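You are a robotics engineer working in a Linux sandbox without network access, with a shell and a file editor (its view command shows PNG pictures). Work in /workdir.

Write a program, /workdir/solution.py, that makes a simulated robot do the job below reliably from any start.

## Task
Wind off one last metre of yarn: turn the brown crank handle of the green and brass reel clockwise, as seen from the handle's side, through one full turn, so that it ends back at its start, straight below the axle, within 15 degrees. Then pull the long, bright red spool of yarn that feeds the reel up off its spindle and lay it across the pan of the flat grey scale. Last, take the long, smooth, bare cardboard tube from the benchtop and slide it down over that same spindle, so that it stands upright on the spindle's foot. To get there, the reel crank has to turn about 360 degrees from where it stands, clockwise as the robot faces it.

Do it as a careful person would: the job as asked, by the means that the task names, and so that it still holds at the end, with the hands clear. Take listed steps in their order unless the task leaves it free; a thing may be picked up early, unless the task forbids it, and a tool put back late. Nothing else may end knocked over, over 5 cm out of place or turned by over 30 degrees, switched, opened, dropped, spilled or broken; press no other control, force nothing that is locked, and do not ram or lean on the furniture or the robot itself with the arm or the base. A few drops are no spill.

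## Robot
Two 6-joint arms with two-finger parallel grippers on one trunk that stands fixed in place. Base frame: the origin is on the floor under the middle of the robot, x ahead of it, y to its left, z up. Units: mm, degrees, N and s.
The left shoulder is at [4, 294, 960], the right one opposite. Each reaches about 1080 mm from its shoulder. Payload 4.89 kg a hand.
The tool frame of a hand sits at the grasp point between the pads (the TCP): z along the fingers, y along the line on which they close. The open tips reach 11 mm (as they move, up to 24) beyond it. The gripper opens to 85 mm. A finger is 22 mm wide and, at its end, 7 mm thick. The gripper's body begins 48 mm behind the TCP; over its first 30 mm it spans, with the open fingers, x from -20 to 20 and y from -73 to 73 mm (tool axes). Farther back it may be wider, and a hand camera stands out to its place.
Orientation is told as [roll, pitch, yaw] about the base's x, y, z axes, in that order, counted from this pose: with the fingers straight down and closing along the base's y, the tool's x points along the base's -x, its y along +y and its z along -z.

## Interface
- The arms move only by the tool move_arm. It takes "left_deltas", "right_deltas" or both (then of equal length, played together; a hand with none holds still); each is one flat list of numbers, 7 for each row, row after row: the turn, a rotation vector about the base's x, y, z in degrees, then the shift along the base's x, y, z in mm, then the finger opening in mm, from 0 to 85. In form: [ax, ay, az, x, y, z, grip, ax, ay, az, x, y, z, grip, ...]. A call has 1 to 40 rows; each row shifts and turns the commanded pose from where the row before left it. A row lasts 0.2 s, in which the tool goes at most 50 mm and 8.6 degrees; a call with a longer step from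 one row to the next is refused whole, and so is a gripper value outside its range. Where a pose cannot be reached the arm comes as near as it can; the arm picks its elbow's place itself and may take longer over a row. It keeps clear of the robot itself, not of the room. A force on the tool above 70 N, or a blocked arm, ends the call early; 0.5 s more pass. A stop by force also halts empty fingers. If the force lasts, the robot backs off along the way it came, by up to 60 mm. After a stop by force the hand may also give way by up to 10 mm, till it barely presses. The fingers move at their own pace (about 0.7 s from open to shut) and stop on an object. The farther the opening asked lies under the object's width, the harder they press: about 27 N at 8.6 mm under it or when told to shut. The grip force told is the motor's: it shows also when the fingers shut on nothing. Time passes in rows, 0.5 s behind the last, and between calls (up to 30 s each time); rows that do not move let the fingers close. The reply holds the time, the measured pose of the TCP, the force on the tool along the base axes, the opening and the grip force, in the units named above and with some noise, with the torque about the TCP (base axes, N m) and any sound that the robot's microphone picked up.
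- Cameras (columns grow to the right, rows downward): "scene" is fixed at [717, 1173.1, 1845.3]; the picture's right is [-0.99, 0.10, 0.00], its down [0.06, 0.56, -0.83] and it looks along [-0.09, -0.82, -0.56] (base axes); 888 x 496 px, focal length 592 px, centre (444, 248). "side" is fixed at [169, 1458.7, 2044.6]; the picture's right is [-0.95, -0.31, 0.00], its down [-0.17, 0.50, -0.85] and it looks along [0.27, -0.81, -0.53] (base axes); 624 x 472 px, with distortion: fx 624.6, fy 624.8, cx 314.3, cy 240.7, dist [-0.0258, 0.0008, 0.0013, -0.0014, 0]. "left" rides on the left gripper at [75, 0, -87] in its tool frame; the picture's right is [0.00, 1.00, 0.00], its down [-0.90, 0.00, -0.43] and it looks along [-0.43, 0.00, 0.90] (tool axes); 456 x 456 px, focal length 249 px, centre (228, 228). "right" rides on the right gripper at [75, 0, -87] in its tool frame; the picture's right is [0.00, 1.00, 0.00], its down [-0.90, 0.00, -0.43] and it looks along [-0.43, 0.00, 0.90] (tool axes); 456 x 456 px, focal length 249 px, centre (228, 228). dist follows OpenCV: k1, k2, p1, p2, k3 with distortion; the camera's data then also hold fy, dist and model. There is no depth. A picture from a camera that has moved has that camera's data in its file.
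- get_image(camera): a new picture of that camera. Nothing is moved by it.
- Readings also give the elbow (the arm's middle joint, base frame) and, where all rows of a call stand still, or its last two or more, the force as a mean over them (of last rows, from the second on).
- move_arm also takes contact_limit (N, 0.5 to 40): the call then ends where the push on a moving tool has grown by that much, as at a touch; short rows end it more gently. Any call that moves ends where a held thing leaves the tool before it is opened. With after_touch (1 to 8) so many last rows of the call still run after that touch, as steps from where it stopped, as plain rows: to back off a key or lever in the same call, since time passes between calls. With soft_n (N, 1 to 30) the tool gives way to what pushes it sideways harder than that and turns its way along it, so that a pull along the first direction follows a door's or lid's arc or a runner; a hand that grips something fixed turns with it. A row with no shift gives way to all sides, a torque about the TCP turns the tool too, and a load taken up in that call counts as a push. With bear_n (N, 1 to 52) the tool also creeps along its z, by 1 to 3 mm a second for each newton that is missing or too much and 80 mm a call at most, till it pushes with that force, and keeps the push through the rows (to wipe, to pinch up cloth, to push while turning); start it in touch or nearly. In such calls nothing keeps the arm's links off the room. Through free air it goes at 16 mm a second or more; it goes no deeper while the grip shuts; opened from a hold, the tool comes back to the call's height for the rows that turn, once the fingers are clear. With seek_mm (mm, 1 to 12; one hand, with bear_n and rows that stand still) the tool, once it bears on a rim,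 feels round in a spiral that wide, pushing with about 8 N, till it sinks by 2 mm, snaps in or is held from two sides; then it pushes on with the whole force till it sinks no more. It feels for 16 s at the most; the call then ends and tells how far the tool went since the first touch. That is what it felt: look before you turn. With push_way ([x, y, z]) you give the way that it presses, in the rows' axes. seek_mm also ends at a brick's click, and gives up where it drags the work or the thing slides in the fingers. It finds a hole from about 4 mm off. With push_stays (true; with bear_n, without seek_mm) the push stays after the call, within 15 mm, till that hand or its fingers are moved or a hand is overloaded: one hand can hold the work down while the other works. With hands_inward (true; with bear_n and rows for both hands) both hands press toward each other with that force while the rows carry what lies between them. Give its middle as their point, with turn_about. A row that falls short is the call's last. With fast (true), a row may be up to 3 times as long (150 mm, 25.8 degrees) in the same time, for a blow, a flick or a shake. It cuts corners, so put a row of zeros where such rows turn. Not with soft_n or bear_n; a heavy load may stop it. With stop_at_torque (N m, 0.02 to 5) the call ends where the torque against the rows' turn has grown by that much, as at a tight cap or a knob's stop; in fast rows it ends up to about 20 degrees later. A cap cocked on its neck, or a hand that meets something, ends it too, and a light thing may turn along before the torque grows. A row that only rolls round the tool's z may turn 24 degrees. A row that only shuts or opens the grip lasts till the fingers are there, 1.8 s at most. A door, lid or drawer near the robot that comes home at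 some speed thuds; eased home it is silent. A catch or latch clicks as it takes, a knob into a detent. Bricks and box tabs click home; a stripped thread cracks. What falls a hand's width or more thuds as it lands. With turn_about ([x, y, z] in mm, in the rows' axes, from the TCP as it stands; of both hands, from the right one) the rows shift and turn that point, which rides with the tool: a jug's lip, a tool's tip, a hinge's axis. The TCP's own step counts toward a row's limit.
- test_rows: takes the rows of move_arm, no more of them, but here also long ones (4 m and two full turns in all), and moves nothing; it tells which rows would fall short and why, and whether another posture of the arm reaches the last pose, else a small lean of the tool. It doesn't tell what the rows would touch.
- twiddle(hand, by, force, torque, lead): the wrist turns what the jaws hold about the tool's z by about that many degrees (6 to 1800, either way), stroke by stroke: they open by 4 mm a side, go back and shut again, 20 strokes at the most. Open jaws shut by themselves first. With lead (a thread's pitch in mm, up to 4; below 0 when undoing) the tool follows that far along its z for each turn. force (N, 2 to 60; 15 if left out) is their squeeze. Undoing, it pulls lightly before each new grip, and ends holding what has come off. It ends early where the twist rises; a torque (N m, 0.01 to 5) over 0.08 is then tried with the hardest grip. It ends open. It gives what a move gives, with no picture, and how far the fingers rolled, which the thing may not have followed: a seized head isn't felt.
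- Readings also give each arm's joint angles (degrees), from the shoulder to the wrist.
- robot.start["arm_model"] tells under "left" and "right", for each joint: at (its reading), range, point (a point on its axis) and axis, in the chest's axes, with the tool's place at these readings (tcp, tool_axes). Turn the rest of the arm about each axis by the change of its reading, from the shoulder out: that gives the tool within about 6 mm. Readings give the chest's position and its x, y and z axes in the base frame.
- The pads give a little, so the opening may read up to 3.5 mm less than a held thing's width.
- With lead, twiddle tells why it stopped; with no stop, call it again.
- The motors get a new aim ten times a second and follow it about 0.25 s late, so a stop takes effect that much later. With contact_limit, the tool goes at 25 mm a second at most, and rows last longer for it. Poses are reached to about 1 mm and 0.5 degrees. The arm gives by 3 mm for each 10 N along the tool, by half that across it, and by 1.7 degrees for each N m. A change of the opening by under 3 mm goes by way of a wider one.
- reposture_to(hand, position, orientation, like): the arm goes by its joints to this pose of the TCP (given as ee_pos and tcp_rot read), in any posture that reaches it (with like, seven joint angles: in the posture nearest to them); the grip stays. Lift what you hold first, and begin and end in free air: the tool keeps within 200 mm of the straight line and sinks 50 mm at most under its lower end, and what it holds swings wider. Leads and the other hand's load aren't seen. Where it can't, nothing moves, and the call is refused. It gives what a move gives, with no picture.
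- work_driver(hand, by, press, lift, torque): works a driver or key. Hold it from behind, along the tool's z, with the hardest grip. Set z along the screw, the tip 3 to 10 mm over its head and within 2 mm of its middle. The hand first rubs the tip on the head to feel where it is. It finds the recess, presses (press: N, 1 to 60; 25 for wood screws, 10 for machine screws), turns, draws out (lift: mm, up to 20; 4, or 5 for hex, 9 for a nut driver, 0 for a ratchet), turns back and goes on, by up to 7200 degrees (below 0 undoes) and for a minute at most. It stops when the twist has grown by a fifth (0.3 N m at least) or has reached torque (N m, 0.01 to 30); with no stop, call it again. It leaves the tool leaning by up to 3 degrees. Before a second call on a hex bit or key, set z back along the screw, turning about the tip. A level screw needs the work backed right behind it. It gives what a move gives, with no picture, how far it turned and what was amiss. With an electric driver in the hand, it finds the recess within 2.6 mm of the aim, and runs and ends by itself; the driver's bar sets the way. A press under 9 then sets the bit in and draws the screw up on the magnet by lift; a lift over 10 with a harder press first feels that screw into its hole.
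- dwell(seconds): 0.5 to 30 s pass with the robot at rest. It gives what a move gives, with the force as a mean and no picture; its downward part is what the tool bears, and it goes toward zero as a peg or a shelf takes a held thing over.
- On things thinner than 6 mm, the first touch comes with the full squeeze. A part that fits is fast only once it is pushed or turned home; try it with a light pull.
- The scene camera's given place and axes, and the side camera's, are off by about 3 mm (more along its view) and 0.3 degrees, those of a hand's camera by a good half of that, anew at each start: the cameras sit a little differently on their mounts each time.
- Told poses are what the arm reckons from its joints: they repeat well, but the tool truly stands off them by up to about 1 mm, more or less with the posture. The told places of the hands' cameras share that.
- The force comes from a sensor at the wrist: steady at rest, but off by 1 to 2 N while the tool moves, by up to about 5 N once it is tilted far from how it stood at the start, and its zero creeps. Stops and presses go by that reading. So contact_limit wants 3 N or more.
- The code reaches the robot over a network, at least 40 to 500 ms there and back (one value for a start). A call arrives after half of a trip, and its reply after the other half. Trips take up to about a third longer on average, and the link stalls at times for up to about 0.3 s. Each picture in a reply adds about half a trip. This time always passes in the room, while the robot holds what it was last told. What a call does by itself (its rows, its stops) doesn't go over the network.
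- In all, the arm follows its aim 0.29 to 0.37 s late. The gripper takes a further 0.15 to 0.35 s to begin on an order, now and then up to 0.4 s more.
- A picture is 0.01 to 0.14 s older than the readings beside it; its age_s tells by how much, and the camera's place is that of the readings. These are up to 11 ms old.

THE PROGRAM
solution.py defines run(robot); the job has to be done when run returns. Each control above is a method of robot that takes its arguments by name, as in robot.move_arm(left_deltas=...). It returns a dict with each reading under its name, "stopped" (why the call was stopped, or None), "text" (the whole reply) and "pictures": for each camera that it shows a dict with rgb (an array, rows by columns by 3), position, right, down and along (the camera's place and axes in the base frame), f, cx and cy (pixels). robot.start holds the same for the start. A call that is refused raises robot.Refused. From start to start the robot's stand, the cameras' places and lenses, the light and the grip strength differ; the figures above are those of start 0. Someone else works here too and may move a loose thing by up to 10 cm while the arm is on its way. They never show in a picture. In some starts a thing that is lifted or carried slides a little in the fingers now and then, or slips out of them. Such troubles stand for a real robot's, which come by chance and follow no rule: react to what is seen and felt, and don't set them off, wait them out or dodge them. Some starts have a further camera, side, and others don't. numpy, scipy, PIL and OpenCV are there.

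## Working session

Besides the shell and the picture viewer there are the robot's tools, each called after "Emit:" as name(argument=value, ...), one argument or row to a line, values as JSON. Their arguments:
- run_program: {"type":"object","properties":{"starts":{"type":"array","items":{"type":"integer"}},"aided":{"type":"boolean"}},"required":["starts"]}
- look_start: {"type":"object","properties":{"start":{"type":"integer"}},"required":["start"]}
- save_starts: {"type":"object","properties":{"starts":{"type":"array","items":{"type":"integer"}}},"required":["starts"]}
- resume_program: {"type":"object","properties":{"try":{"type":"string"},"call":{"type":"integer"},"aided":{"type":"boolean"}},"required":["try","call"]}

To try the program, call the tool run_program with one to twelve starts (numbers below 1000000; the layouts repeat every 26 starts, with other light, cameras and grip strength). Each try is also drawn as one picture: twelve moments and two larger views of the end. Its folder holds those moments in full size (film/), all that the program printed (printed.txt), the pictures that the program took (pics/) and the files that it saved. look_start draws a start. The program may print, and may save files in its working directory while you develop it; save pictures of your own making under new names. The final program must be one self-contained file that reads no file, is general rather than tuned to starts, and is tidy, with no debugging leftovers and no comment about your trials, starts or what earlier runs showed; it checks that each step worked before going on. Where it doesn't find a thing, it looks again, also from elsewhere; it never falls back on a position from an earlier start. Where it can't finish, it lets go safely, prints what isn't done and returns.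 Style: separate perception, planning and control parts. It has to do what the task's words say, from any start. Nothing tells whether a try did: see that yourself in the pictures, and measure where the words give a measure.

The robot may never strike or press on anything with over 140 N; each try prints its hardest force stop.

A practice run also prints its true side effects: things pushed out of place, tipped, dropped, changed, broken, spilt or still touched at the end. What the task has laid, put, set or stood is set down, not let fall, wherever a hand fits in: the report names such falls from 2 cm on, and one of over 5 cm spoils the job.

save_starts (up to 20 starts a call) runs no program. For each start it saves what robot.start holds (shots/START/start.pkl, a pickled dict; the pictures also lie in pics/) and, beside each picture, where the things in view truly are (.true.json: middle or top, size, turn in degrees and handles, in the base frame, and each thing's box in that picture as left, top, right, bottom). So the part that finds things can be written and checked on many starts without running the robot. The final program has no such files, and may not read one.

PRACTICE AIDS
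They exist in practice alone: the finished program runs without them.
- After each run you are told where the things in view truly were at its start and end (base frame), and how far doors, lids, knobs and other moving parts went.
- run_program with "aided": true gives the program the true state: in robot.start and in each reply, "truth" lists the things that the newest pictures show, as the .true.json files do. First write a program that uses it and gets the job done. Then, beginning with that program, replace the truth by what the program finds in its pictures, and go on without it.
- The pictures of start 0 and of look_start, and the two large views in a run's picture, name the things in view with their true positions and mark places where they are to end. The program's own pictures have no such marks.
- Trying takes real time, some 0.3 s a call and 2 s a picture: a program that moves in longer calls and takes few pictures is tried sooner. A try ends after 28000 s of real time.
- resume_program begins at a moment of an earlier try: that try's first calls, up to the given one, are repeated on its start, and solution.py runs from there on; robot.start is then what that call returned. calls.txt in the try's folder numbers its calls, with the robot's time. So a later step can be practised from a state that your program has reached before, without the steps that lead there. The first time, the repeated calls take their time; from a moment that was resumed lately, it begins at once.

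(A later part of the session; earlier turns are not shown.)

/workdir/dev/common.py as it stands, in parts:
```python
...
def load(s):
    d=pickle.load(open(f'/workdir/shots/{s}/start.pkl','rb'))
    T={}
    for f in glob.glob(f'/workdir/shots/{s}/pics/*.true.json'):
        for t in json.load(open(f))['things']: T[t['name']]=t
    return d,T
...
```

View /workdir/dev/a.png

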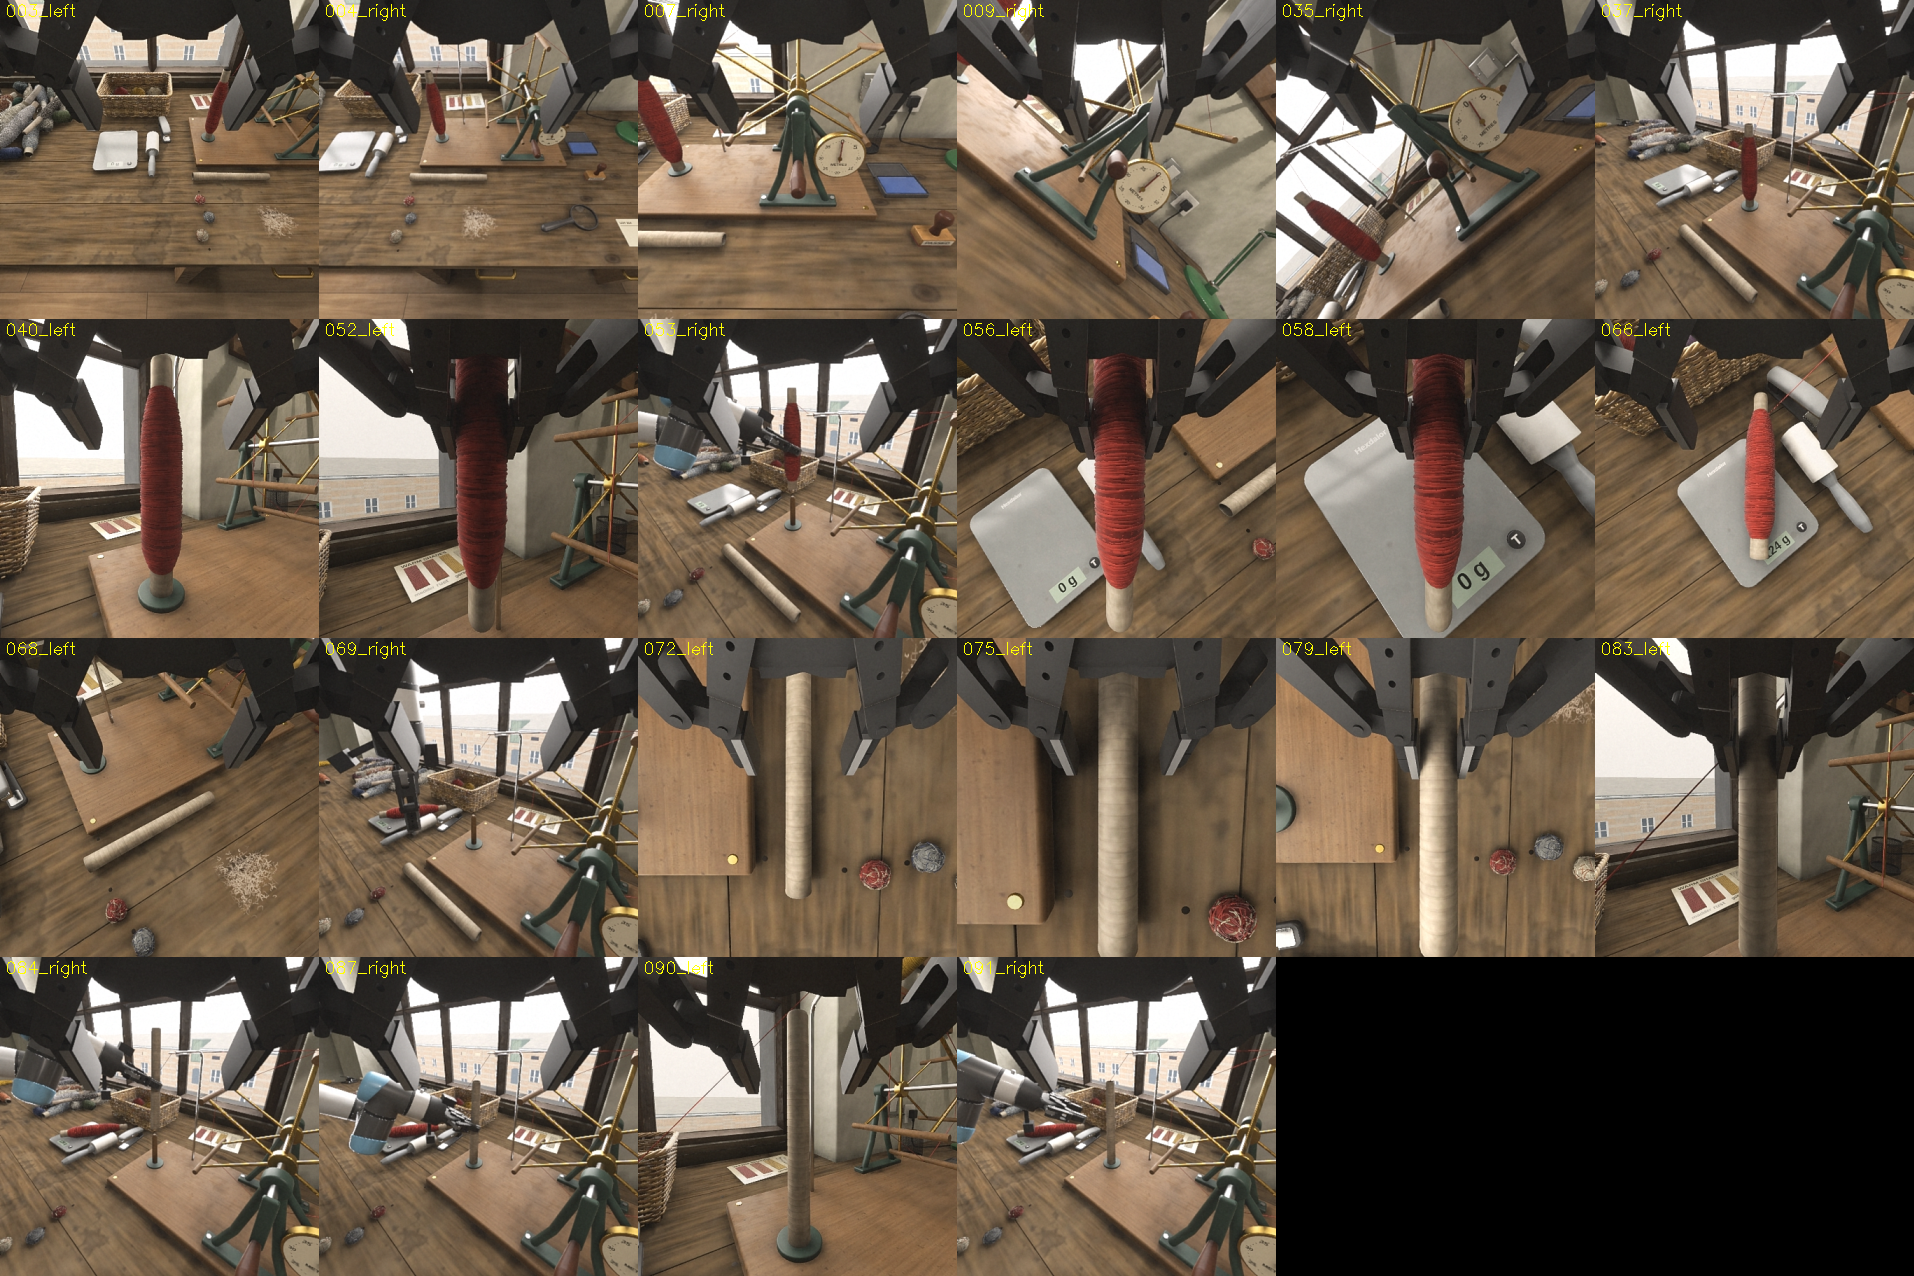

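View /workdir/start0/pics/000_scene.png

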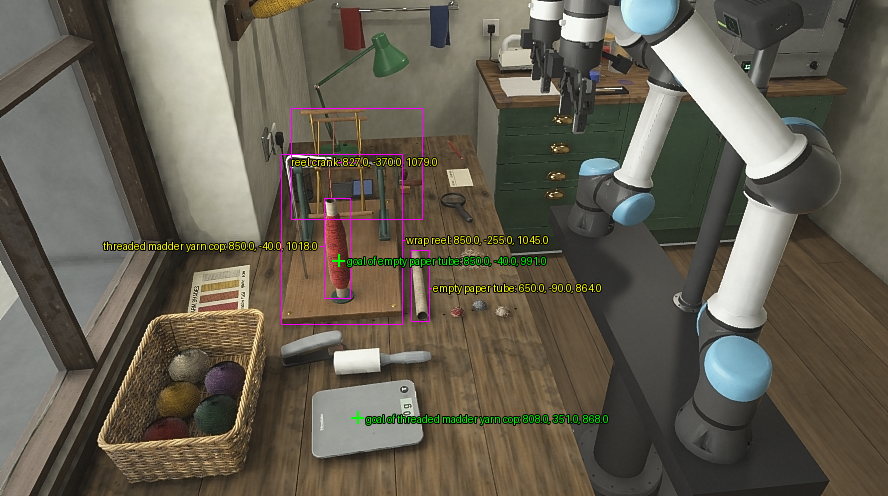

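```bash
cd /workdir/dev; python3 - <<'E'
from common import *
import collections
seen=collections.Counter()
for s in range(40):
    d,T=load(s)
    for h in('left','right'):
        p=d['pictures'][h]
        from kin import rpy
        R=rpy(*d[h+'_tcp_rot']);t=np.array(d[h+'_ee_pos'])
        seen[(h,tuple(np.round(R.T@(np.array(p['position'])-t))),tuple(np.round(R.T@np.array(p['along']),2)),round(p['f']),p['cx'],p['cy'],p['rgb'].shape,tuple(sorted(p.keys())))]+=1
for k,v in seen.items(): print(v,k)
E
cat > collect2.py <<'E'
import numpy as np,pickle
from scipy.spatial.transform import Rotation as Rot
R0=np.diag([-1.,1,-1]);UP=np.array([0,0,1.])
def rpy(r,p,y): return Rot.from_euler('xyz',[r,p,y],degrees=True).as_matrix()@R0
def Rx(a): return Rot.from_euler('x',a,degrees=True).as_matrix()
LOG=[];OUT=[]
def log(*a): OUT.append(' '.join(str(x) for x in a))
class Arm:
    def __init__(s,robot,h):
        s.r=robot;s.h=h;s.last=robot.start;s.grip=85;s.cp=s.p;s.cR=s.R
    @property
    def p(s): return np.array(s.last[s.h+'_ee_pos'],float)
    @property
    def R(s): return rpy(*s.last[s.h+'_tcp_rot'])
    def say(s,tag):
        l=s.last;h=s.h
        log(tag,h[0],l['clock'],np.round(s.p-s.cp,1),'F',l[h+'_ft_force'],'gap',l[h+'_finger_gap'],l[h+'_grasp_force'],(l['stopped'] or '')[:90],[x for x in l['text'].split('\n') if 'sound' in x or 'hear' in x or 'thud' in x])
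    def path(s,poses,grip=None,step=40,tag='',**k):
        if grip is not None: s.grip=grip
        rows=[];p,R=s.cp,s.cR
        for P,Q in poses:
            P=p if P is None else np.array(P,float);Q=R if Q is None else Q
            d=P-p;w=np.degrees(Rot.from_matrix(Q@R.T).as_rotvec())
            n=int(max(1,np.ceil(np.linalg.norm(d)/step),np.ceil(np.linalg.norm(w)/8)))
            rows+=[[*(w/n),*(d/n),s.grip]]*n;p,R=P,Q
        s.cp,s.cR=p,R
        for i in range(0,len(rows),40):
            s.last=s.r.move_arm(**{s.h+'_deltas':[float(x) for r in rows[i:i+40] for x in r]},**k)
            if s.last['stopped']: break
        s.say(tag)
        if s.last['stopped'] or np.linalg.norm(s.p-s.cp)>12:
            if not s.last['stopped'] or 'force on the tool changed' not in s.last['stopped']: log(s.last['text']);print(tag,'STOP',(s.last['stopped'] or 'short')[:60])
            s.cp,s.cR=s.p,s.R
    def go(s,P=None,R=None,**k): s.path([(P,R)],**k)
    def pic(s,tag,cam=None):
        r=s.r.get_image(camera=cam or s.h);T={t['name']:t for t in r['truth']}
        LOG.append(dict(tag=tag,cam=cam or s.h,pic=r['pictures'][cam or s.h],truth=T,read={k:v for k,v in r.items() if k.startswith(('left','right'))}))
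        o=''
        for n in('threaded madder yarn cop','empty paper tube','yarn scale'):
            if n in T:
                c=np.array(T[n]['centre']);o+=f" | {n[-4:]} {c} yaw {T[n]['yaw']} tilt {T[n].get('tilt')}"
                if s.grip<40 and np.linalg.norm(c-s.p)<60: o+=f' inhand {np.round(s.R.T@(c-s.p))}'
        log('   PIC',tag,o)
        s.T.update(T)
def run(robot):
  try:
    T={t['name']:t for t in robot.start['truth']};Arm.T=T
    L=Arm(robot,'left');Rr=Arm(robot,'right')
    L.go([380,170,1330],rpy(0,-25,0));Rr.go([380,-200,1330],rpy(0,-25,0));L.pic('survey');Rr.pic('survey')
    X,Y,_=T['threaded madder yarn cop']['centre']
    def c(a): return np.array([X-207,Y-330+68*np.sin(np.radians(a)),1085-68*np.cos(np.radians(a))])
    R=rpy(0,-50,0)
    Rr.go(c(0)+[-70,0,120],rpy(0,-30,0));Rr.pic('handle')
    Rr.go(c(0)+[-70,90,70],rpy(0,-30,-40));Rr.pic('handle')
    Rr.go(c(0)-80*(Rx(-45)@R)[:,2],Rx(-45)@R,grip=45)
    Rr.go(c(0),step=20,tag='at handle')
    for a in range(0,360,90):
        Rr.go(grip=16,tag='close')
        Rr.path([(c(a+b),Rx(b-45)@R) for b in np.arange(6,91,6)],tag='stroke')
        Rr.go(grip=40)
        if a<270: Rr.go(R=Rx(-45)@R)
    Rr.go(Rr.cp-80*Rr.cR[:,2],grip=85);Rr.go(c(0)+[-70,0,120],rpy(0,-30,0));Rr.pic('handle_end')
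    Rr.go([X-270,Y-250,1250],rpy(0,-40,40));Rr.pic('cop')
    R=rpy(0,-60,-30);z=R[:,2];G=np.array([X,Y,1005.])-2*z
    L.path([(G-140*z+[0,0,100],R),(G-110*z,R)]);L.pic('cop')
    L.go(G,step=20);L.go(grip=35,tag='cop grip')
    L.go(G+[0,0,60],step=8,tag='pull')
    L.go(G+[0,0,140],grip=29,step=15,tag='up');L.pic('cop_held');L.pic('cop_held','right')
    S=np.array(T['yarn scale pan']['top'])
    R2=rpy(0,30,-45);P=S+[0,0,25.5]-2*R2[:,2]
    L.go(P+[-60,-60,170],rpy(0,0,-45),tag='carry');L.pic('scale_held')
    S=np.array(T['yarn scale pan']['top']);P=S+[0,0,25.5]-2*R2[:,2]
    L.go(P+[0,0,60],R2);L.pic('scale_hover');L.pic('scale_hover','right')
    S=np.array(T['yarn scale pan']['top']);P=S+[0,0,25.5]-2*R2[:,2]
    L.go(P+[0,0,20]);L.go(P+[0,0,-10],step=3,contact_limit=4,tag='set')
    L.go(grip=58);L.go(grip=85);L.go(L.cp+[0,0,70]);L.go(L.cp+[-40,0,90],rpy(0,0,-45));L.pic('laid')
    U=np.array(T['empty paper tube']['centre'])
    L.go(U+[-20,0,250],rpy(0,-10,0));L.pic('tube');L.pic('tube','right')
    Rr.go([X-330,Y-450,1300])
    U=np.array(T['empty paper tube']['centre'])
    R3=rpy(0,30,-90);P=U+[0,15,12.5]+[0,-7,0]
    L.go(P+[0,0,70],R3,grip=60);L.pic('tube_hover');U=np.array(T['empty paper tube']['centre']);P=U+[0,8,12.5]
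    L.go(P+[0,0,70]);L.go(P,step=10,contact_limit=5,tag='down')
    L.go(grip=0,tag='tube grip');L.go(P+[0,0,100],tag='lift');L.pic('tube_held')
    G=np.array([X,Y,1003.])-14*z
    L.go(G+[-100,20,150],R,tag='turn');Rr.go([X-270,Y-250,1250]);L.go(G+[0,0,140]);L.pic('tube_over');L.pic('tube_over','right')
    L.go(G+[0,0,-10],step=5,contact_limit=8,tag='insert');L.pic('tube_in','right')
    L.go(grip=60);L.go(L.cp-110*z);L.pic('tube_on');L.pic('tube_on','right')
  finally:
    pickle.dump(LOG,open('log.pkl','wb'));open('out.txt','w').write('\n'.join(OUT))
E
cp collect2.py ../solution.py
```

```text
4 ('left', (np.float64(74.0), np.float64(0.0), np.float64(-86.0)), (np.float64(-0.43), np.float64(0.0), np.float64(0.9)), 249, 228.0, 228.0, (456, 456, 3), ('age_s', 'along', 'cx', 'cy', 'down', 'f', 'position', 'rgb', 'right'))
4 ('right', (np.float64(74.0), np.float64(-0.0), np.float64(-87.0)), (np.float64(-0.43), np.float64(-0.0), np.float64(0.9)), 249, 228.0, 228.0, (456, 456, 3), ('age_s', 'along', 'cx', 'cy', 'down', 'f', 'position', 'rgb', 'right'))
4 ('left', (np.float64(75.0), np.float64(1.0), np.float64(-87.0)), (np.float64(-0.43), np.float64(0.0), np.float64(0.9)), 249, 228.0, 228.0, (456, 456, 3), ('age_s', 'along', 'cx', 'cy', 'down', 'f', 'position', 'rgb', 'right'))
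12 ('right', (np.float64(75.0), np.float64(0.0), np.float64(-87.0)), (np.float64(-0.43), np.float64(0.0), np.float64(0.9)), 249, 228.0, 228.0, (456, 456, 3), ('age_s', 'along', 'cx', 'cy', 'down', 'f', 'position', 'rgb', 'right'))
3 ('left', (np.float64(75.0), np.float64(-1.0), np.float64(-86.0)), (np.float64(-0.43), np.float64(-0.0), np.float64(0.9)), 249, 228.0, 228.0, (456, 456, 3), ('age_s', 'along', 'cx', 'cy', 'down', 'f', 'position', 'rgb', 'right'))
3 ('right', (np.float64(75.0), np.float64(-1.0), np.float64(-88.0)), (np.float64(-0.43), np.float64(-0.0), np.float64(0.9)), 249, 228.0, 228.0, (456, 456, 3), ('age_s', 'along', 'cx', 'cy', 'down', 'f', 'position', 'rgb', 'right'))
2 ('left', (np.float64(76.0), np.float64(-0.0), np.float64(-86.0)), (np.float64(-0.43), np.float64(0.0), np.float64(0.9)), 249, 228.0, 228.0, (456, 456, 3), ('age_s', 'along', 'cx', 'cy', 'down', 'f', 'position', 'rgb', 'right'))
8 ('right', (np.float64(76.0), np.float64(0.0), np.float64(-87.0)), (np.float64(-0.43), np.float64(-0.0), np.float64(0.9)), 249, 228.0, 228.0, (456, 456, 3), ('age_s', 'along', 'cx', 'cy', 'down', 'f', 'position', 'rgb', 'right'))
8 ('left', (np.float64(75.0), np.float64(0.0), np.float64(-87.0)), (np.float64(-0.43), np.float64(-0.0), np.float64(0.9)), 249, 228.0, 228.0, (456, 456, 3), ('age_s', 'along', 'cx', 'cy', 'down', 'f', 'position', 'rgb', 'right'))
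1 ('left', (np.float64(76.0), np.float64(1.0), np.float64(-87.0)), (np.float64(-0.43), np.float64(0.0), np.float64(0.9)), 249, 228.0, 228.0, (456, 456, 3), ('age_s', 'along', 'cx', 'cy', 'down', 'f', 'position', 'rgb', 'right'))
1 ('left', (np.float64(74.0), np.float64(1.0), np.float64(-86.0)), (np.float64(-0.43), np.float64(0.0), np.float64(0.9)), 249, 228.0, 228.0, (456, 456, 3), ('age_s', 'along', 'cx', 'cy', 'down', 'f', 'position', 'rgb', 'right'))
7 ('right', (np.float64(75.0), np.float64(-1.0), np.float64(-87.0)), (np.float64(-0.43), np.float64(0.0), np.float64(0.9)), 249, 228.0, 228.0, (456, 456, 3), ('age_s', 'along', 'cx', 'cy', 'down', 'f', 'position', 'rgb', 'right'))
5 ('left', (np.float64(76.0), np.float64(0.0), np.float64(-87.0)), (np.float64(-0.43), np.float64(0.0), np.float64(0.9)), 249, 228.0, 228.0, (456, 456, 3), ('age_s', 'along', 'cx', 'cy', 'down', 'f', 'position', 'rgb', 'right'))
1 ('right', (np.float64(76.0), np.float64(1.0), np.float64(-87.0)), (np.float64(-0.43), np.float64(0.0), np.float64(0.9)), 249, 228.0, 228.0, (456, 456, 3), ('age_s', 'along', 'cx', 'cy', 'down', 'f', 'position', 'rgb', 'right'))
4 ('left', (np.float64(74.0), np.float64(0.0), np.float64(-87.0)), (np.float64(-0.43), np.float64(-0.0), np.float64(0.9)), 249, 228.0, 228.0, (456, 456, 3), ('age_s', 'along', 'cx', 'cy', 'down', 'f', 'position', 'rgb', 'right'))
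5 ('left', (np.float64(75.0), np.float64(-1.0), np.float64(-87.0)), (np.float64(-0.43), np.float64(0.0), np.float64(0.9)), 249, 228.0, 228.0, (456, 456, 3), ('age_s', 'along', 'cx', 'cy', 'down', 'f', 'position', 'rgb', 'right'))
1 ('left', (np.float64(75.0), np.float64(-0.0), np.float64(-86.0)), (np.float64(-0.43), np.float64(0.0), np.float64(0.9)), 249, 228.0, 228.0, (456, 456, 3), ('age_s', 'along', 'cx', 'cy', 'down', 'f', 'position', 'rgb', 'right'))
1 ('right', (np.float64(74.0), np.float64(0.0), np.float64(-88.0)), (np.float64(-0.43), np.float64(-0.0), np.float64(0.9)), 249, 228.0, 228.0, (456, 456, 3), ('age_s', 'along', 'cx', 'cy', 'down', 'f', 'position', 'rgb', 'right'))
1 ('right', (np.float64(75.0), np.float64(1.0), np.float64(-87.0)), (np.float64(-0.43), np.float64(-0.0), np.float64(0.9)), 249, 228.0, 228.0, (456, 456, 3), ('age_s', 'along', 'cx', 'cy', 'down', 'f', 'position', 'rgb', 'right'))
1 ('right', (np.float64(74.0), np.float64(-1.0), np.float64(-88.0)), (np.float64(-0.43), np.float64(0.0), np.float64(0.9)), 249, 228.0, 228.0, (456, 456, 3), ('age_s', 'along', 'cx', 'cy', 'down', 'f', 'position', 'rgb', 'right'))
1 ('right', (np.float64(75.0), np.float64(1.0), np.float64(-88.0)), (np.float64(-0.43), np.float64(-0.0), np.float64(0.9)), 249, 228.0, 228.0, (456, 456, 3), ('age_s', 'along', 'cx', 'cy', 'down', 'f', 'position', 'rgb', 'right'))
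1 ('right', (np.float64(75.0), np.float64(-0.0), np.float64(-88.0)), (np.float64(-0.43), np.float64(-0.0), np.float64(0.9)), 249, 228.0, 228.0, (456, 456, 3), ('age_s', 'along', 'cx', 'cy', 'down', 'f', 'position', 'rgb', 'right'))
1 ('left', (np.float64(76.0), np.float64(-1.0), np.float64(-87.0)), (np.float64(-0.43), np.float64(0.0), np.float64(0.9)), 249, 228.0, 228.0, (456, 456, 3), ('age_s', 'along', 'cx', 'cy', 'down', 'f', 'position', 'rgb', 'right'))
1 ('left', (np.float64(74.0), np.float64(-1.0), np.float64(-87.0)), (np.float64(-0.43), np.float64(-0.0), np.float64(0.9)), 249, 228.0, 228.0, (456, 456, 3), ('age_s', 'along', 'cx', 'cy', 'down', 'f', 'position', 'rgb', 'right'))
```

Emit:
run_program(
  starts=[9,10,11,12,13,14,15,16,17,18,19,20],
  aided=true,
)

```text
start 9: the program ran to its end; ended at 126 s after 72 calls; force stops 0; side effects: none; picture: runs/009_start9/film.png
truly, at the start (base frame, mm): reel crank middle [727.0, -370.0, 1079.0], turned to 0.0 degrees (shut 0.0, open 360.0); threaded madder yarn cop middle [750.0, -40.0, 1018.0], turned -90.0 degrees; yarn scale pan top [708.0, 351.0, 868.0], turned -86.0 degrees; empty paper tube middle [550.0, -90.0, 864.0], turned 90.0 degrees; wrap reel middle [750.0, -255.0, 1045.0], turned -90.0 degrees
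truly, at the end (base frame, mm): reel crank middle [727.0, -370.0, 1079.0], turned to 359.2 degrees (shut 0.0, open 360.0); threaded madder yarn cop middle [716.0, 345.0, 894.0], turned -135.0 degrees; yarn scale pan top [708.0, 351.0, 868.0], turned -86.0 degrees; empty paper tube middle [749.0, -40.0, 1018.0], turned -31.0 degrees; wrap reel middle [750.0, -255.0, 1045.0], turned -90.0 degrees; stapler arm middle [811.0, 150.0, 891.0], turned to -0.0 degrees (shut 0.0, open 9.0); lint roller middle [652.0, 201.0, 876.0], turned 0.0 degrees; lint roller drum middle [708.0, 201.0, 876.0], turned to -0.0 degrees (shut 0.0, open 360.0); wad of wool waste middle [460.0, 35.0, 857.0], turned -90.0 degrees; stapler middle [810.0, 150.0, 866.0], turned 10.0 degrees; metre pointer middle [621.0, -447.0, 1013.0], turned to 9.0 degrees (shut 0.0, open 360.0); wad of wool waste middle [400.0, 15.0, 857.0], turned -40.0 degrees; yarn scale tare button middle [608.0, 289.0, 869.0], slid to -0.0 (shut 0.0, open 2.0); wad of wool waste middle [345.0, 45.0, 857.0], turned 10.0 degrees; yarn scale middle [690.0, 350.0, 859.0], turned -86.0 degrees; heather yarn ball middle [987.0, 243.0, 895.0], turned 70.0 degrees
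truly, parts that move: reel crank turns from 0 (shut) to 360 (open) degrees: 0 at the start, -0.2 to 359.5 on the way, 359.2 at the end; metre pointer turns from 0 (shut) to 360 (open) degrees: 0 at the start, 0 to 9 on the way, 9 at the end; left bench drawer slides from 0 (shut) to 330 (open) mm: 0 at the start, 0 to 0 on the way, 0 at the end; stapler arm turns from 0 (shut) to 9 (open) degrees: -0 at the start, -0 to -0 on the way, -0 at the end; lint roller drum turns from 0 (shut) to 360 (open) degrees: -0 at the start, -0 to -0 on the way, -0 at the end; yarn scale tare button slides from 0 (shut) to 2 (open) mm: -0 at the start, -0 to -0 on the way, -0 at the end

start 10: the program ran to its end; ended at 117 s after 72 calls; force stops 0; side effects: none; picture: runs/009_start10/film.png
truly, at the start (base frame, mm): reel crank middle [727.0, -270.0, 1079.0], turned to 0.0 degrees (shut 0.0, open 360.0); threaded madder yarn cop middle [750.0, 60.0, 1018.0], turned -90.0 degrees; yarn scale pan top [708.0, 451.0, 868.0], turned -86.0 degrees; empty paper tube middle [550.0, 10.0, 864.0], turned 90.0 degrees; wrap reel middle [750.0, -155.0, 1045.0], turned -90.0 degrees
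truly, at the end (base frame, mm): reel crank middle [727.0, -270.0, 1079.0], turned to 359.7 degrees (shut 0.0, open 360.0); threaded madder yarn cop middle [714.0, 446.0, 893.0], turned -135.0 degrees; yarn scale pan top [708.0, 451.0, 868.0], turned -86.0 degrees; empty paper tube middle [750.0, 61.0, 1018.0], turned -36.0 degrees; wrap reel middle [750.0, -155.0, 1045.0], turned -90.0 degrees; stapler arm middle [811.0, 250.0, 891.0], turned to -0.0 degrees (shut 0.0, open 9.0); lint roller middle [652.0, 301.0, 876.0], turned 0.0 degrees; lint roller drum middle [708.0, 301.0, 876.0], turned to -0.0 degrees (shut 0.0, open 360.0); wad of wool waste middle [460.0, 135.0, 857.0], turned -90.0 degrees; stapler middle [810.0, 250.0, 866.0], turned 10.0 degrees; metre pointer middle [621.0, -347.0, 1013.0], turned to 9.0 degrees (shut 0.0, open 360.0); wad of wool waste middle [400.0, 115.0, 857.0], turned -40.0 degrees; yarn scale tare button middle [608.0, 389.0, 869.0], slid to -0.0 (shut 0.0, open 2.0); wad of wool waste middle [345.0, 145.0, 857.0], turned 10.0 degrees; yarn scale middle [690.0, 450.0, 859.0], turned -86.0 degrees; heather yarn ball middle [987.0, 343.0, 895.0], turned 70.0 degrees
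truly, parts that move: reel crank turns from 0 (shut) to 360 (open) degrees: 0 at the start, -0.1 to 359.7 on the way, 359.7 at the end; metre pointer turns from 0 (shut) to 360 (open) degrees: 0 at the start, 0 to 9 on the way, 9 at the end; left bench drawer slides from 0 (shut) to 330 (open) mm: 0 at the start, 0 to 0 on the way, 0 at the end; stapler arm turns from 0 (shut) to 9 (open) degrees: -0 at the start, -0 to -0 on the way, -0 at the end; lint roller drum turns from 0 (shut) to 360 (open) degrees: -0 at the start, -0 to -0 on the way, -0 at the end; yarn scale tare button slides from 0 (shut) to 2 (open) mm: -0 at the start, -0 to -0 on the way, -0 at the end

start 11: the program ran to its end; ended at 130 s after 72 calls; force stops 0; side effects: none; picture: runs/009_start11/film.png
truly, at the start (base frame, mm): reel crank middle [777.0, -320.0, 1079.0], turned to 0.0 degrees (shut 0.0, open 360.0); threaded madder yarn cop middle [800.0, 10.0, 1018.0], turned -90.0 degrees; yarn scale pan top [758.0, 401.0, 868.0], turned -86.0 degrees; empty paper tube middle [600.0, -40.0, 864.0], turned 90.0 degrees; wrap reel middle [800.0, -205.0, 1045.0], turned -90.0 degrees
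truly, at the end (base frame, mm): reel crank middle [777.0, -320.0, 1079.0], turned to 360.1 degrees (shut 0.0, open 360.0); threaded madder yarn cop middle [766.0, 393.0, 894.0], turned -135.0 degrees; yarn scale pan top [758.0, 401.0, 868.0], turned -86.0 degrees; empty paper tube middle [799.0, 10.0, 1018.0], turned -31.0 degrees; wrap reel middle [800.0, -205.0, 1045.0], turned -90.0 degrees; stapler arm middle [861.0, 200.0, 891.0], turned to -0.0 degrees (shut 0.0, open 9.0); lint roller drum middle [758.0, 251.0, 876.0], turned to -0.0 degrees (shut 0.0, open 360.0); lint roller middle [702.0, 251.0, 876.0], turned 0.0 degrees; wad of wool waste middle [510.0, 85.0, 857.0], turned -90.0 degrees; stapler middle [860.0, 200.0, 866.0], turned 10.0 degrees; wad of wool waste middle [450.0, 65.0, 857.0], turned -40.0 degrees; yarn scale tare button middle [658.0, 339.0, 869.0], slid to -0.0 (shut 0.0, open 2.0); wad of wool waste middle [395.0, 95.0, 857.0], turned 10.0 degrees; yarn scale middle [740.0, 400.0, 859.0], turned -86.0 degrees; heather yarn ball middle [1037.0, 293.0, 895.0], turned 70.0 degrees
truly, parts that move: reel crank turns from 0 (shut) to 360 (open) degrees: 0 at the start, -0.1 to 360.1 on the way, 360.1 at the end; metre pointer turns from 0 (shut) to 360 (open) degrees: 0 at the start, 0 to 9 on the way, 9 at the end; left bench drawer slides from 0 (shut) to 330 (open) mm: 0 at the start, 0 to 0 on the way, 0 at the end; stapler arm turns from 0 (shut) to 9 (open) degrees: -0 at the start, -0 to -0 on the way, -0 at the end; lint roller drum turns from 0 (shut) to 360 (open) degrees: -0 at the start, -0 to -0 on the way, -0 at the end; yarn scale tare button slides from 0 (shut) to 2 (open) mm: -0 at the start, -0 to -0 on the way, -0 at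 the end

start 12: the program ran to its end; ended at 130 s after 72 calls; force stops 0; side effects: none; picture: runs/009_start12/film.png
truly, at the start (base frame, mm): reel crank middle [727.0, -370.0, 1079.0], turned to 0.0 degrees (shut 0.0, open 360.0); threaded madder yarn cop middle [750.0, -40.0, 1018.0], turned -90.0 degrees; yarn scale pan top [708.0, 351.0, 868.0], turned -86.0 degrees; empty paper tube middle [550.0, -90.0, 864.0], turned 90.0 degrees; wrap reel middle [750.0, -255.0, 1045.0], turned -90.0 degrees
truly, at the end (base frame, mm): reel crank middle [727.0, -370.0, 1079.0], turned to 359.9 degrees (shut 0.0, open 360.0); threaded madder yarn cop middle [717.0, 343.0, 894.0], turned -135.0 degrees; yarn scale pan top [708.0, 351.0, 868.0], turned -86.0 degrees; empty paper tube middle [748.0, -41.0, 1018.0], turned -34.0 degrees; wrap reel middle [750.0, -255.0, 1045.0], turned -90.0 degrees; stapler arm middle [811.0, 150.0, 891.0], turned to -0.0 degrees (shut 0.0, open 9.0); lint roller middle [652.0, 201.0, 876.0], turned 0.0 degrees; lint roller drum middle [708.0, 201.0, 876.0], turned to -0.0 degrees (shut 0.0, open 360.0); wad of wool waste middle [460.0, 35.0, 857.0], turned -90.0 degrees; stapler middle [810.0, 150.0, 866.0], turned 10.0 degrees; metre pointer middle [621.0, -447.0, 1013.0], turned to 9.0 degrees (shut 0.0, open 360.0); wad of wool waste middle [400.0, 15.0, 857.0], turned -40.0 degrees; yarn scale tare button middle [608.0, 289.0, 869.0], slid to -0.0 (shut 0.0, open 2.0); wad of wool waste middle [345.0, 45.0, 857.0], turned 10.0 degrees; yarn scale middle [690.0, 350.0, 859.0], turned -86.0 degrees; heather yarn ball middle [987.0, 243.0, 895.0], turned 70.0 degrees
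truly, parts that move: reel crank turns from 0 (shut) to 360 (open) degrees: 0 at the start, -0.2 to 359.9 on the way, 359.9 at the end; metre pointer turns from 0 (shut) to 360 (open) degrees: 0 at the start, 0 to 9 on the way, 9 at the end; stapler arm turns from 0 (shut) to 9 (open) degrees: -0 at the start, -0 to -0 on the way, -0 at the end; lint roller drum turns from 0 (shut) to 360 (open) degrees: -0 at the start, -0 to -0 on the way, -0 at the end; yarn scale tare button slides from 0 (shut) to 2 (open) mm: -0 at the start, -0 to -0 on the way, -0 at the end

start 13: the program ran to its end; ended at 123 s after 72 calls; force stops 0; side effects: none; picture: runs/009_start13/film.png
truly, at the start (base frame, mm): reel crank middle [777.0, -320.0, 1079.0], turned to 0.0 degrees (shut 0.0, open 360.0); threaded madder yarn cop middle [800.0, 10.0, 1018.0], turned -90.0 degrees; yarn scale pan top [758.0, 401.0, 868.0], turned -86.0 degrees; empty paper tube middle [600.0, -40.0, 864.0], turned 90.0 degrees; wrap reel middle [800.0, -205.0, 1045.0], turned -90.0 degrees
truly, at the end (base frame, mm): reel crank middle [777.0, -320.0, 1079.0], turned to 359.9 degrees (shut 0.0, open 360.0); threaded madder yarn cop middle [766.0, 394.0, 894.0], turned -135.0 degrees; yarn scale pan top [758.0, 401.0, 868.0], turned -86.0 degrees; empty paper tube middle [799.0, 11.0, 1018.0], turned -31.0 degrees; wrap reel middle [800.0, -205.0, 1045.0], turned -90.0 degrees; stapler arm middle [861.0, 200.0, 891.0], turned to -0.0 degrees (shut 0.0, open 9.0); lint roller drum middle [758.0, 251.0, 876.0], turned to -0.0 degrees (shut 0.0, open 360.0); lint roller middle [702.0, 251.0, 876.0], turned 0.0 degrees; wad of wool waste middle [510.0, 85.0, 857.0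], turned -90.0 degrees; stapler middle [860.0, 200.0, 866.0], turned 10.0 degrees; metre pointer middle [671.0, -397.0, 1013.0], turned to 9.0 degrees (shut 0.0, open 360.0); wad of wool waste middle [450.0, 65.0, 857.0], turned -40.0 degrees; yarn scale tare button middle [658.0, 339.0, 869.0], slid to -0.0 (shut 0.0, open 2.0); wad of wool waste middle [395.0, 95.0, 857.0], turned 10.0 degrees; yarn scale middle [740.0, 400.0, 859.0], turned -86.0 degrees; heather yarn ball middle [1037.0, 293.0, 895.0], turned 70.0 degrees
truly, parts that move: reel crank turns from 0 (shut) to 360 (open) degrees: 0 at the start, 0 to 359.9 on the way, 359.9 at the end; metre pointer turns from 0 (shut) to 360 (open) degrees: 0 at the start, 0 to 9 on the way, 9 at the end; stapler arm turns from 0 (shut) to 9 (open) degrees: -0 at the start, -0 to -0 on the way, -0 at the end; lint roller drum turns from 0 (shut) to 360 (open) degrees: -0 at the start, -0 to -0 on the way, -0 at the end; yarn scale tare button slides from 0 (shut) to 2 (open) mm: -0 at the start, -0 to -0 on the way, -0 at the end

start 14: the program ran to its end; ended at 126 s after 72 calls; force stops 0; side effects: none; picture: runs/009_start14/film.png
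truly, at the start (base frame, mm): reel crank middle [727.0, -370.0, 1079.0], turned to 0.0 degrees (shut 0.0, open 360.0); threaded madder yarn cop middle [750.0, -40.0, 1018.0], turned -90.0 degrees; yarn scale pan top [708.0, 351.0, 868.0], turned -86.0 degrees; empty paper tube middle [550.0, -90.0, 864.0], turned 90.0 degrees; wrap reel middle [750.0, -255.0, 1045.0], turned -90.0 degrees
truly, at the end (base frame, mm): reel crank middle [727.0, -370.0, 1079.0], turned to 359.1 degrees (shut 0.0, open 360.0); threaded madder yarn cop middle [713.0, 347.0, 894.0], turned -135.0 degrees; yarn scale pan top [708.0, 351.0, 868.0], turned -86.0 degrees; empty paper tube middle [748.0, -39.0, 1018.0], turned -31.0 degrees; wrap reel middle [750.0, -255.0, 1045.0], turned -90.0 degrees; stapler arm middle [811.0, 150.0, 891.0], turned to -0.0 degrees (shut 0.0, open 9.0); lint roller drum middle [708.0, 201.0, 876.0], turned to -0.0 degrees (shut 0.0, open 360.0); lint roller middle [652.0, 201.0, 876.0], turned 0.0 degrees; wad of wool waste middle [460.0, 35.0, 857.0], turned -90.0 degrees; stapler middle [810.0, 150.0, 866.0], turned 10.0 degrees; wad of wool waste middle [400.0, 15.0, 857.0], turned -40.0 degrees; yarn scale tare button middle [608.0, 289.0, 869.0], slid to -0.0 (shut 0.0, open 2.0); wad of wool waste middle [345.0, 45.0, 857.0], turned 10.0 degrees; yarn scale middle [690.0, 350.0, 859.0], turned -86.0 degrees; heather yarn ball middle [987.0, 243.0, 895.0], turned 70.0 degrees
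truly, parts that move: reel crank turns from 0 (shut) to 360 (open) degrees: 0 at the start, -0.1 to 359.3 on the way, 359.1 at the end; metre pointer turns from 0 (shut) to 360 (open) degrees: 0 at the start, 0 to 9 on the way, 9 at the end; left bench drawer slides from 0 (shut) to 330 (open) mm: 0 at the start, 0 to 0 on the way, 0 at the end; stapler arm turns from 0 (shut) to 9 (open) degrees: -0 at the start, -0 to -0 on the way, -0 at the end; lint roller drum turns from 0 (shut) to 360 (open) degrees: -0 at the start, -0 to -0 on the way, -0 at the end; yarn scale tare button slides from 0 (shut) to 2 (open) mm: -0 at the start, -0 to -0 on the way, -0 at the end

start 15: the program ran to its end; ended at 120 s after 72 calls; force stops 0; side effects: none; picture: runs/009_start15/film.png
truly, at the start (base frame, mm): reel crank middle [727.0, -370.0, 1079.0], turned to 0.0 degrees (shut 0.0, open 360.0); threaded madder yarn cop middle [750.0, -40.0, 1018.0], turned -90.0 degrees; yarn scale pan top [708.0, 351.0, 868.0], turned -86.0 degrees; empty paper tube middle [550.0, -90.0, 864.0], turned 90.0 degrees; wrap reel middle [750.0, -255.0, 1045.0], turned -90.0 degrees
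truly, at the end (base frame, mm): reel crank middle [727.0, -370.0, 1079.0], turned to 359.6 degrees (shut 0.0, open 360.0); threaded madder yarn cop middle [717.0, 343.0, 894.0], turned -135.0 degrees; yarn scale pan top [708.0, 351.0, 868.0], turned -86.0 degrees; empty paper tube middle [749.0, -39.0, 1018.0], turned -31.0 degrees; wrap reel middle [750.0, -255.0, 1045.0], turned -90.0 degrees; stapler arm middle [811.0, 150.0, 891.0], turned to -0.0 degrees (shut 0.0, open 9.0); lint roller drum middle [708.0, 201.0, 876.0], turned to -0.0 degrees (shut 0.0, open 360.0); lint roller middle [652.0, 201.0, 876.0], turned 0.0 degrees; wad of wool waste middle [460.0, 35.0, 857.0], turned -90.0 degrees; stapler middle [810.0, 150.0, 866.0], turned 10.0 degrees; wad of wool waste middle [400.0, 15.0, 857.0], turned -40.0 degrees; yarn scale tare button middle [608.0, 289.0, 869.0], slid to -0.0 (shut 0.0, open 2.0); wad of wool waste middle [345.0, 45.0, 857.0], turned 10.0 degrees; yarn scale middle [690.0, 350.0, 859.0], turned -86.0 degrees; heather yarn ball middle [987.0, 243.0, 895.0], turned 70.0 degrees
truly, parts that move: reel crank turns from 0 (shut) to 360 (open) degrees: 0 at the start, -0.4 to 359.6 on the way, 359.6 at the end; metre pointer turns from 0 (shut) to 360 (open) degrees: 0 at the start, 0 to 9 on the way, 9 at the end; left bench drawer slides from 0 (shut) to 330 (open) mm: 0 at the start, 0 to 0 on the way, 0 at the end; stapler arm turns from 0 (shut) to 9 (open) degrees: -0 at the start, -0 to -0 on the way, -0 at the end; lint roller drum turns from 0 (shut) to 360 (open) degrees: -0 at the start, -0 to -0 on the way, -0 at the end; yarn scale tare button slides from 0 (shut) to 2 (open) mm: -0 at the start, -0 to -0 on the way, -0 at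 the end

start 16: the program ran to its end; ended at 126 s after 72 calls; force stops 0; side effects: none; picture: runs/009_start16/film.png
truly, at the start (base frame, mm): reel crank middle [727.0, -370.0, 1079.0], turned to 0.0 degrees (shut 0.0, open 360.0); threaded madder yarn cop middle [750.0, -40.0, 1018.0], turned -90.0 degrees; yarn scale pan top [708.0, 351.0, 868.0], turned -86.0 degrees; empty paper tube middle [550.0, -90.0, 864.0], turned 90.0 degrees; wrap reel middle [750.0, -255.0, 1045.0], turned -90.0 degrees
truly, at the end (base frame, mm): reel crank middle [727.0, -370.0, 1079.0], turned to 359.8 degrees (shut 0.0, open 360.0); threaded madder yarn cop middle [711.0, 345.0, 893.0], turned -135.0 degrees; yarn scale pan top [708.0, 351.0, 868.0], turned -86.0 degrees; empty paper tube middle [750.0, -38.0, 1018.0], turned -30.0 degrees; wrap reel middle [750.0, -255.0, 1045.0], turned -90.0 degrees; stapler arm middle [811.0, 150.0, 891.0], turned to -0.0 degrees (shut 0.0, open 9.0); lint roller drum middle [708.0, 201.0, 876.0], turned to -0.0 degrees (shut 0.0, open 360.0); lint roller middle [652.0, 201.0, 876.0], turned 0.0 degrees; wad of wool waste middle [460.0, 35.0, 857.0], turned -90.0 degrees; stapler middle [810.0, 150.0, 866.0], turned 10.0 degrees; metre pointer middle [621.0, -447.0, 1013.0], turned to 9.0 degrees (shut 0.0, open 360.0); wad of wool waste middle [400.0, 15.0, 857.0], turned -40.0 degrees; yarn scale tare button middle [608.0, 289.0, 869.0], slid to -0.0 (shut 0.0, open 2.0); wad of wool waste middle [345.0, 45.0, 857.0], turned 10.0 degrees; yarn scale middle [690.0, 350.0, 859.0], turned -86.0 degrees; heather yarn ball middle [987.0, 243.0, 895.0], turned 70.0 degrees
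truly, parts that move: reel crank turns from 0 (shut) to 360 (open) degrees: 0 at the start, 0 to 359.8 on the way, 359.8 at the end; metre pointer turns from 0 (shut) to 360 (open) degrees: 0 at the start, 0 to 9 on the way, 9 at the end; stapler arm turns from 0 (shut) to 9 (open) degrees: -0 at the start, -0 to -0 on the way, -0 at the end; lint roller drum turns from 0 (shut) to 360 (open) degrees: -0 at the start, -0 to -0 on the way, -0 at the end; yarn scale tare button slides from 0 (shut) to 2 (open) mm: -0 at the start, -0 to -0 on the way, -0 at the end; left bench drawer slides from 0 (shut) to 330 (open) mm: 0 at the start, 0 to 0 on the way, 0 at the end

start 17: the program ran to its end; ended at 121 s after 72 calls; force stops 0; side effects: none; picture: runs/009_start17/film.png
truly, at the start (base frame, mm): reel crank middle [727.0, -370.0, 1079.0], turned to 0.0 degrees (shut 0.0, open 360.0); threaded madder yarn cop middle [750.0, -40.0, 1018.0], turned -90.0 degrees; yarn scale pan top [708.0, 351.0, 868.0], turned -86.0 degrees; empty paper tube middle [550.0, -90.0, 864.0], turned 90.0 degrees; wrap reel middle [750.0, -255.0, 1045.0], turned -90.0 degrees
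truly, at the end (base frame, mm): reel crank middle [727.0, -370.0, 1079.0], turned to 359.1 degrees (shut 0.0, open 360.0); threaded madder yarn cop middle [716.0, 344.0, 894.0], turned -135.0 degrees; yarn scale pan top [708.0, 351.0, 868.0], turned -86.0 degrees; empty paper tube middle [749.0, -39.0, 1018.0], turned -31.0 degrees; wrap reel middle [750.0, -255.0, 1045.0], turned -90.0 degrees; stapler arm middle [811.0, 150.0, 891.0], turned to -0.0 degrees (shut 0.0, open 9.0); lint roller drum middle [708.0, 201.0, 876.0], turned to -0.0 degrees (shut 0.0, open 360.0); lint roller middle [652.0, 201.0, 876.0], turned 0.0 degrees; wad of wool waste middle [460.0, 35.0, 857.0], turned -90.0 degrees; stapler middle [810.0, 150.0, 866.0], turned 10.0 degrees; wad of wool waste middle [400.0, 15.0, 857.0], turned -40.0 degrees; yarn scale tare button middle [608.0, 289.0, 869.0], slid to -0.0 (shut 0.0, open 2.0); wad of wool waste middle [345.0, 45.0, 857.0], turned 10.0 degrees; yarn scale middle [690.0, 350.0, 859.0], turned -86.0 degrees; heather yarn ball middle [987.0, 243.0, 895.0], turned 70.0 degrees
truly, parts that move: reel crank turns from 0 (shut) to 360 (open) degrees: 0 at the start, -0.2 to 359.1 on the way, 359.1 at the end; metre pointer turns from 0 (shut) to 360 (open) degrees: 0 at the start, 0 to 9 on the way, 9 at the end; stapler arm turns from 0 (shut) to 9 (open) degrees: -0 at the start, -0 to -0 on the way, -0 at the end; lint roller drum turns from 0 (shut) to 360 (open) degrees: -0 at the start, -0 to -0 on the way, -0 at the end; yarn scale tare button slides from 0 (shut) to 2 (open) mm: -0 at the start, -0 to -0 on the way, -0 at the end

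start 18: the program ran to its end; ended at 110 s after 72 calls; force stops 0; side effects: none; picture: runs/009_start18/film.png
truly, at the start (base frame, mm): reel crank middle [727.0, -370.0, 1079.0], turned to 0.0 degrees (shut 0.0, open 360.0); threaded madder yarn cop middle [750.0, -40.0, 1018.0], turned -90.0 degrees; yarn scale pan top [708.0, 351.0, 868.0], turned -86.0 degrees; empty paper tube middle [550.0, -90.0, 864.0], turned 90.0 degrees; wrap reel middle [750.0, -255.0, 1045.0], turned -90.0 degrees
truly, at the end (base frame, mm): reel crank middle [727.0, -370.0, 1079.0], turned to 360.5 degrees (shut 0.0, open 360.0); threaded madder yarn cop middle [716.0, 344.0, 894.0], turned -135.0 degrees; yarn scale pan top [708.0, 351.0, 868.0], turned -86.0 degrees; empty paper tube middle [749.0, -40.0, 1018.0], turned -31.0 degrees; wrap reel middle [750.0, -255.0, 1045.0], turned -90.0 degrees; stapler arm middle [811.0, 150.0, 891.0], turned to -0.0 degrees (shut 0.0, open 9.0); lint roller drum middle [708.0, 201.0, 876.0], turned to -0.0 degrees (shut 0.0, open 360.0); lint roller middle [652.0, 201.0, 876.0], turned 0.0 degrees; wad of wool waste middle [460.0, 35.0, 857.0], turned -90.0 degrees; stapler middle [810.0, 150.0, 866.0], turned 10.0 degrees; wad of wool waste middle [400.0, 15.0, 857.0], turned -40.0 degrees; yarn scale tare button middle [608.0, 289.0, 869.0], slid to -0.0 (shut 0.0, open 2.0); wad of wool waste middle [345.0, 45.0, 857.0], turned 10.0 degrees; yarn scale middle [690.0, 350.0, 859.0], turned -86.0 degrees; heather yarn ball middle [987.0, 243.0, 895.0], turned 70.0 degrees
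truly, parts that move: reel crank turns from 0 (shut) to 360 (open) degrees: 0 at the start, 0 to 360.6 on the way, 360.5 at the end; metre pointer turns from 0 (shut) to 360 (open) degrees: 0 at the start, 0 to 9 on the way, 9 at the end; stapler arm turns from 0 (shut) to 9 (open) degrees: -0 at the start, -0 to -0 on the way, -0 at the end; lint roller drum turns from 0 (shut) to 360 (open) degrees: -0 at the start, -0 to -0 on the way, -0 at the end; yarn scale tare button slides from 0 (shut) to 2 (open) mm: -0 at the start, -0 to -0 on the way, -0 at the end

start 19: the program ran to its end; ended at 119 s after 72 calls; force stops 0; side effects: none; picture: runs/009_start19/film.png
truly, at the start (base frame, mm): reel crank middle [727.0, -370.0, 1079.0], turned to 0.0 degrees (shut 0.0, open 360.0); threaded madder yarn cop middle [750.0, -40.0, 1018.0], turned -90.0 degrees; yarn scale pan top [708.0, 351.0, 868.0], turned -86.0 degrees; empty paper tube middle [550.0, -90.0, 864.0], turned 90.0 degrees; wrap reel middle [750.0, -255.0, 1045.0], turned -90.0 degrees
truly, at the end (base frame, mm): reel crank middle [727.0, -370.0, 1079.0], turned to 359.6 degrees (shut 0.0, open 360.0); threaded madder yarn cop middle [716.0, 344.0, 894.0], turned -135.0 degrees; yarn scale pan top [708.0, 351.0, 868.0], turned -86.0 degrees; empty paper tube middle [749.0, -40.0, 1018.0], turned -31.0 degrees; wrap reel middle [750.0, -255.0, 1045.0], turned -90.0 degrees; stapler arm middle [811.0, 150.0, 891.0], turned to -0.0 degrees (shut 0.0, open 9.0); lint roller middle [652.0, 201.0, 876.0], turned 0.0 degrees; lint roller drum middle [708.0, 201.0, 876.0], turned to -0.0 degrees (shut 0.0, open 360.0); wad of wool waste middle [460.0, 35.0, 857.0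], turned -90.0 degrees; stapler middle [810.0, 150.0, 866.0], turned 10.0 degrees; wad of wool waste middle [400.0, 15.0, 857.0], turned -40.0 degrees; yarn scale tare button middle [608.0, 289.0, 869.0], slid to -0.0 (shut 0.0, open 2.0); wad of wool waste middle [345.0, 45.0, 857.0], turned 10.0 degrees; yarn scale middle [690.0, 350.0, 859.0], turned -86.0 degrees; heather yarn ball middle [987.0, 243.0, 895.0], turned 70.0 degrees
truly, parts that move: reel crank turns from 0 (shut) to 360 (open) degrees: 0 at the start, -0.2 to 359.6 on the way, 359.6 at the end; metre pointer turns from 0 (shut) to 360 (open) degrees: 0 at the start, 0 to 9 on the way, 9 at the end; left bench drawer slides from 0 (shut) to 330 (open) mm: 0 at the start, 0 to 0 on the way, 0 at the end; stapler arm turns from 0 (shut) to 9 (open) degrees: -0 at the start, -0 to -0 on the way, -0 at the end; lint roller drum turns from 0 (shut) to 360 (open) degrees: -0 at the start, -0 to -0 on the way, -0 at the end; yarn scale tare button slides from 0 (shut) to 2 (open) mm: -0 at the start, -0 to -0 on the way, -0 at the end

start 20: the program ran to its end; ended at 128 s after 72 calls; force stops 0; side effects: none; picture: runs/009_start20/film.png
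truly, at the start (base frame, mm): reel crank middle [727.0, -370.0, 1079.0], turned to 0.0 degrees (shut 0.0, open 360.0); threaded madder yarn cop middle [750.0, -40.0, 1018.0], turned -90.0 degrees; yarn scale pan top [708.0, 351.0, 868.0], turned -86.0 degrees; empty paper tube middle [550.0, -90.0, 864.0], turned 90.0 degrees; wrap reel middle [750.0, -255.0, 1045.0], turned -90.0 degrees
truly, at the end (base frame, mm): reel crank middle [727.0, -370.0, 1079.0], turned to 359.1 degrees (shut 0.0, open 360.0); threaded madder yarn cop middle [717.0, 344.0, 894.0], turned -135.0 degrees; yarn scale pan top [708.0, 351.0, 868.0], turned -86.0 degrees; empty paper tube middle [749.0, -39.0, 1018.0], turned -31.0 degrees; wrap reel middle [750.0, -255.0, 1045.0], turned -90.0 degrees; stapler arm middle [811.0, 150.0, 891.0], turned to -0.0 degrees (shut 0.0, open 9.0); lint roller drum middle [708.0, 201.0, 876.0], turned to -0.0 degrees (shut 0.0, open 360.0); lint roller middle [652.0, 201.0, 876.0], turned 0.0 degrees; wad of wool waste middle [460.0, 35.0, 857.0], turned -90.0 degrees; stapler middle [810.0, 150.0, 866.0], turned 10.0 degrees; metre pointer middle [622.0, -447.0, 1013.0], turned to 9.0 degrees (shut 0.0, open 360.0); wad of wool waste middle [400.0, 15.0, 857.0], turned -40.0 degrees; yarn scale tare button middle [608.0, 289.0, 869.0], slid to -0.0 (shut 0.0, open 2.0); wad of wool waste middle [345.0, 45.0, 857.0], turned 10.0 degrees; yarn scale middle [690.0, 350.0, 859.0], turned -86.0 degrees; heather yarn ball middle [987.0, 243.0, 895.0], turned 70.0 degrees
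truly, parts that move: reel crank turns from 0 (shut) to 360 (open) degrees: 0 at the start, -0.2 to 359.2 on the way, 359.1 at the end; metre pointer turns from 0 (shut) to 360 (open) degrees: 0 at the start, 0 to 9 on the way, 9 at the end; left bench drawer slides from 0 (shut) to 330 (open) mm: 0 at the start, 0 to 0 on the way, 0 at the end; stapler arm turns from 0 (shut) to 9 (open) degrees: -0 at the start, -0 to -0 on the way, -0 at the end; lint roller drum turns from 0 (shut) to 360 (open) degrees: -0 at the start, -0 to -0 on the way, -0 at the end; yarn scale tare button slides from 0 (shut) to 2 (open) mm: -0 at the start, -0 to -0 on the way, -0 at the end
```

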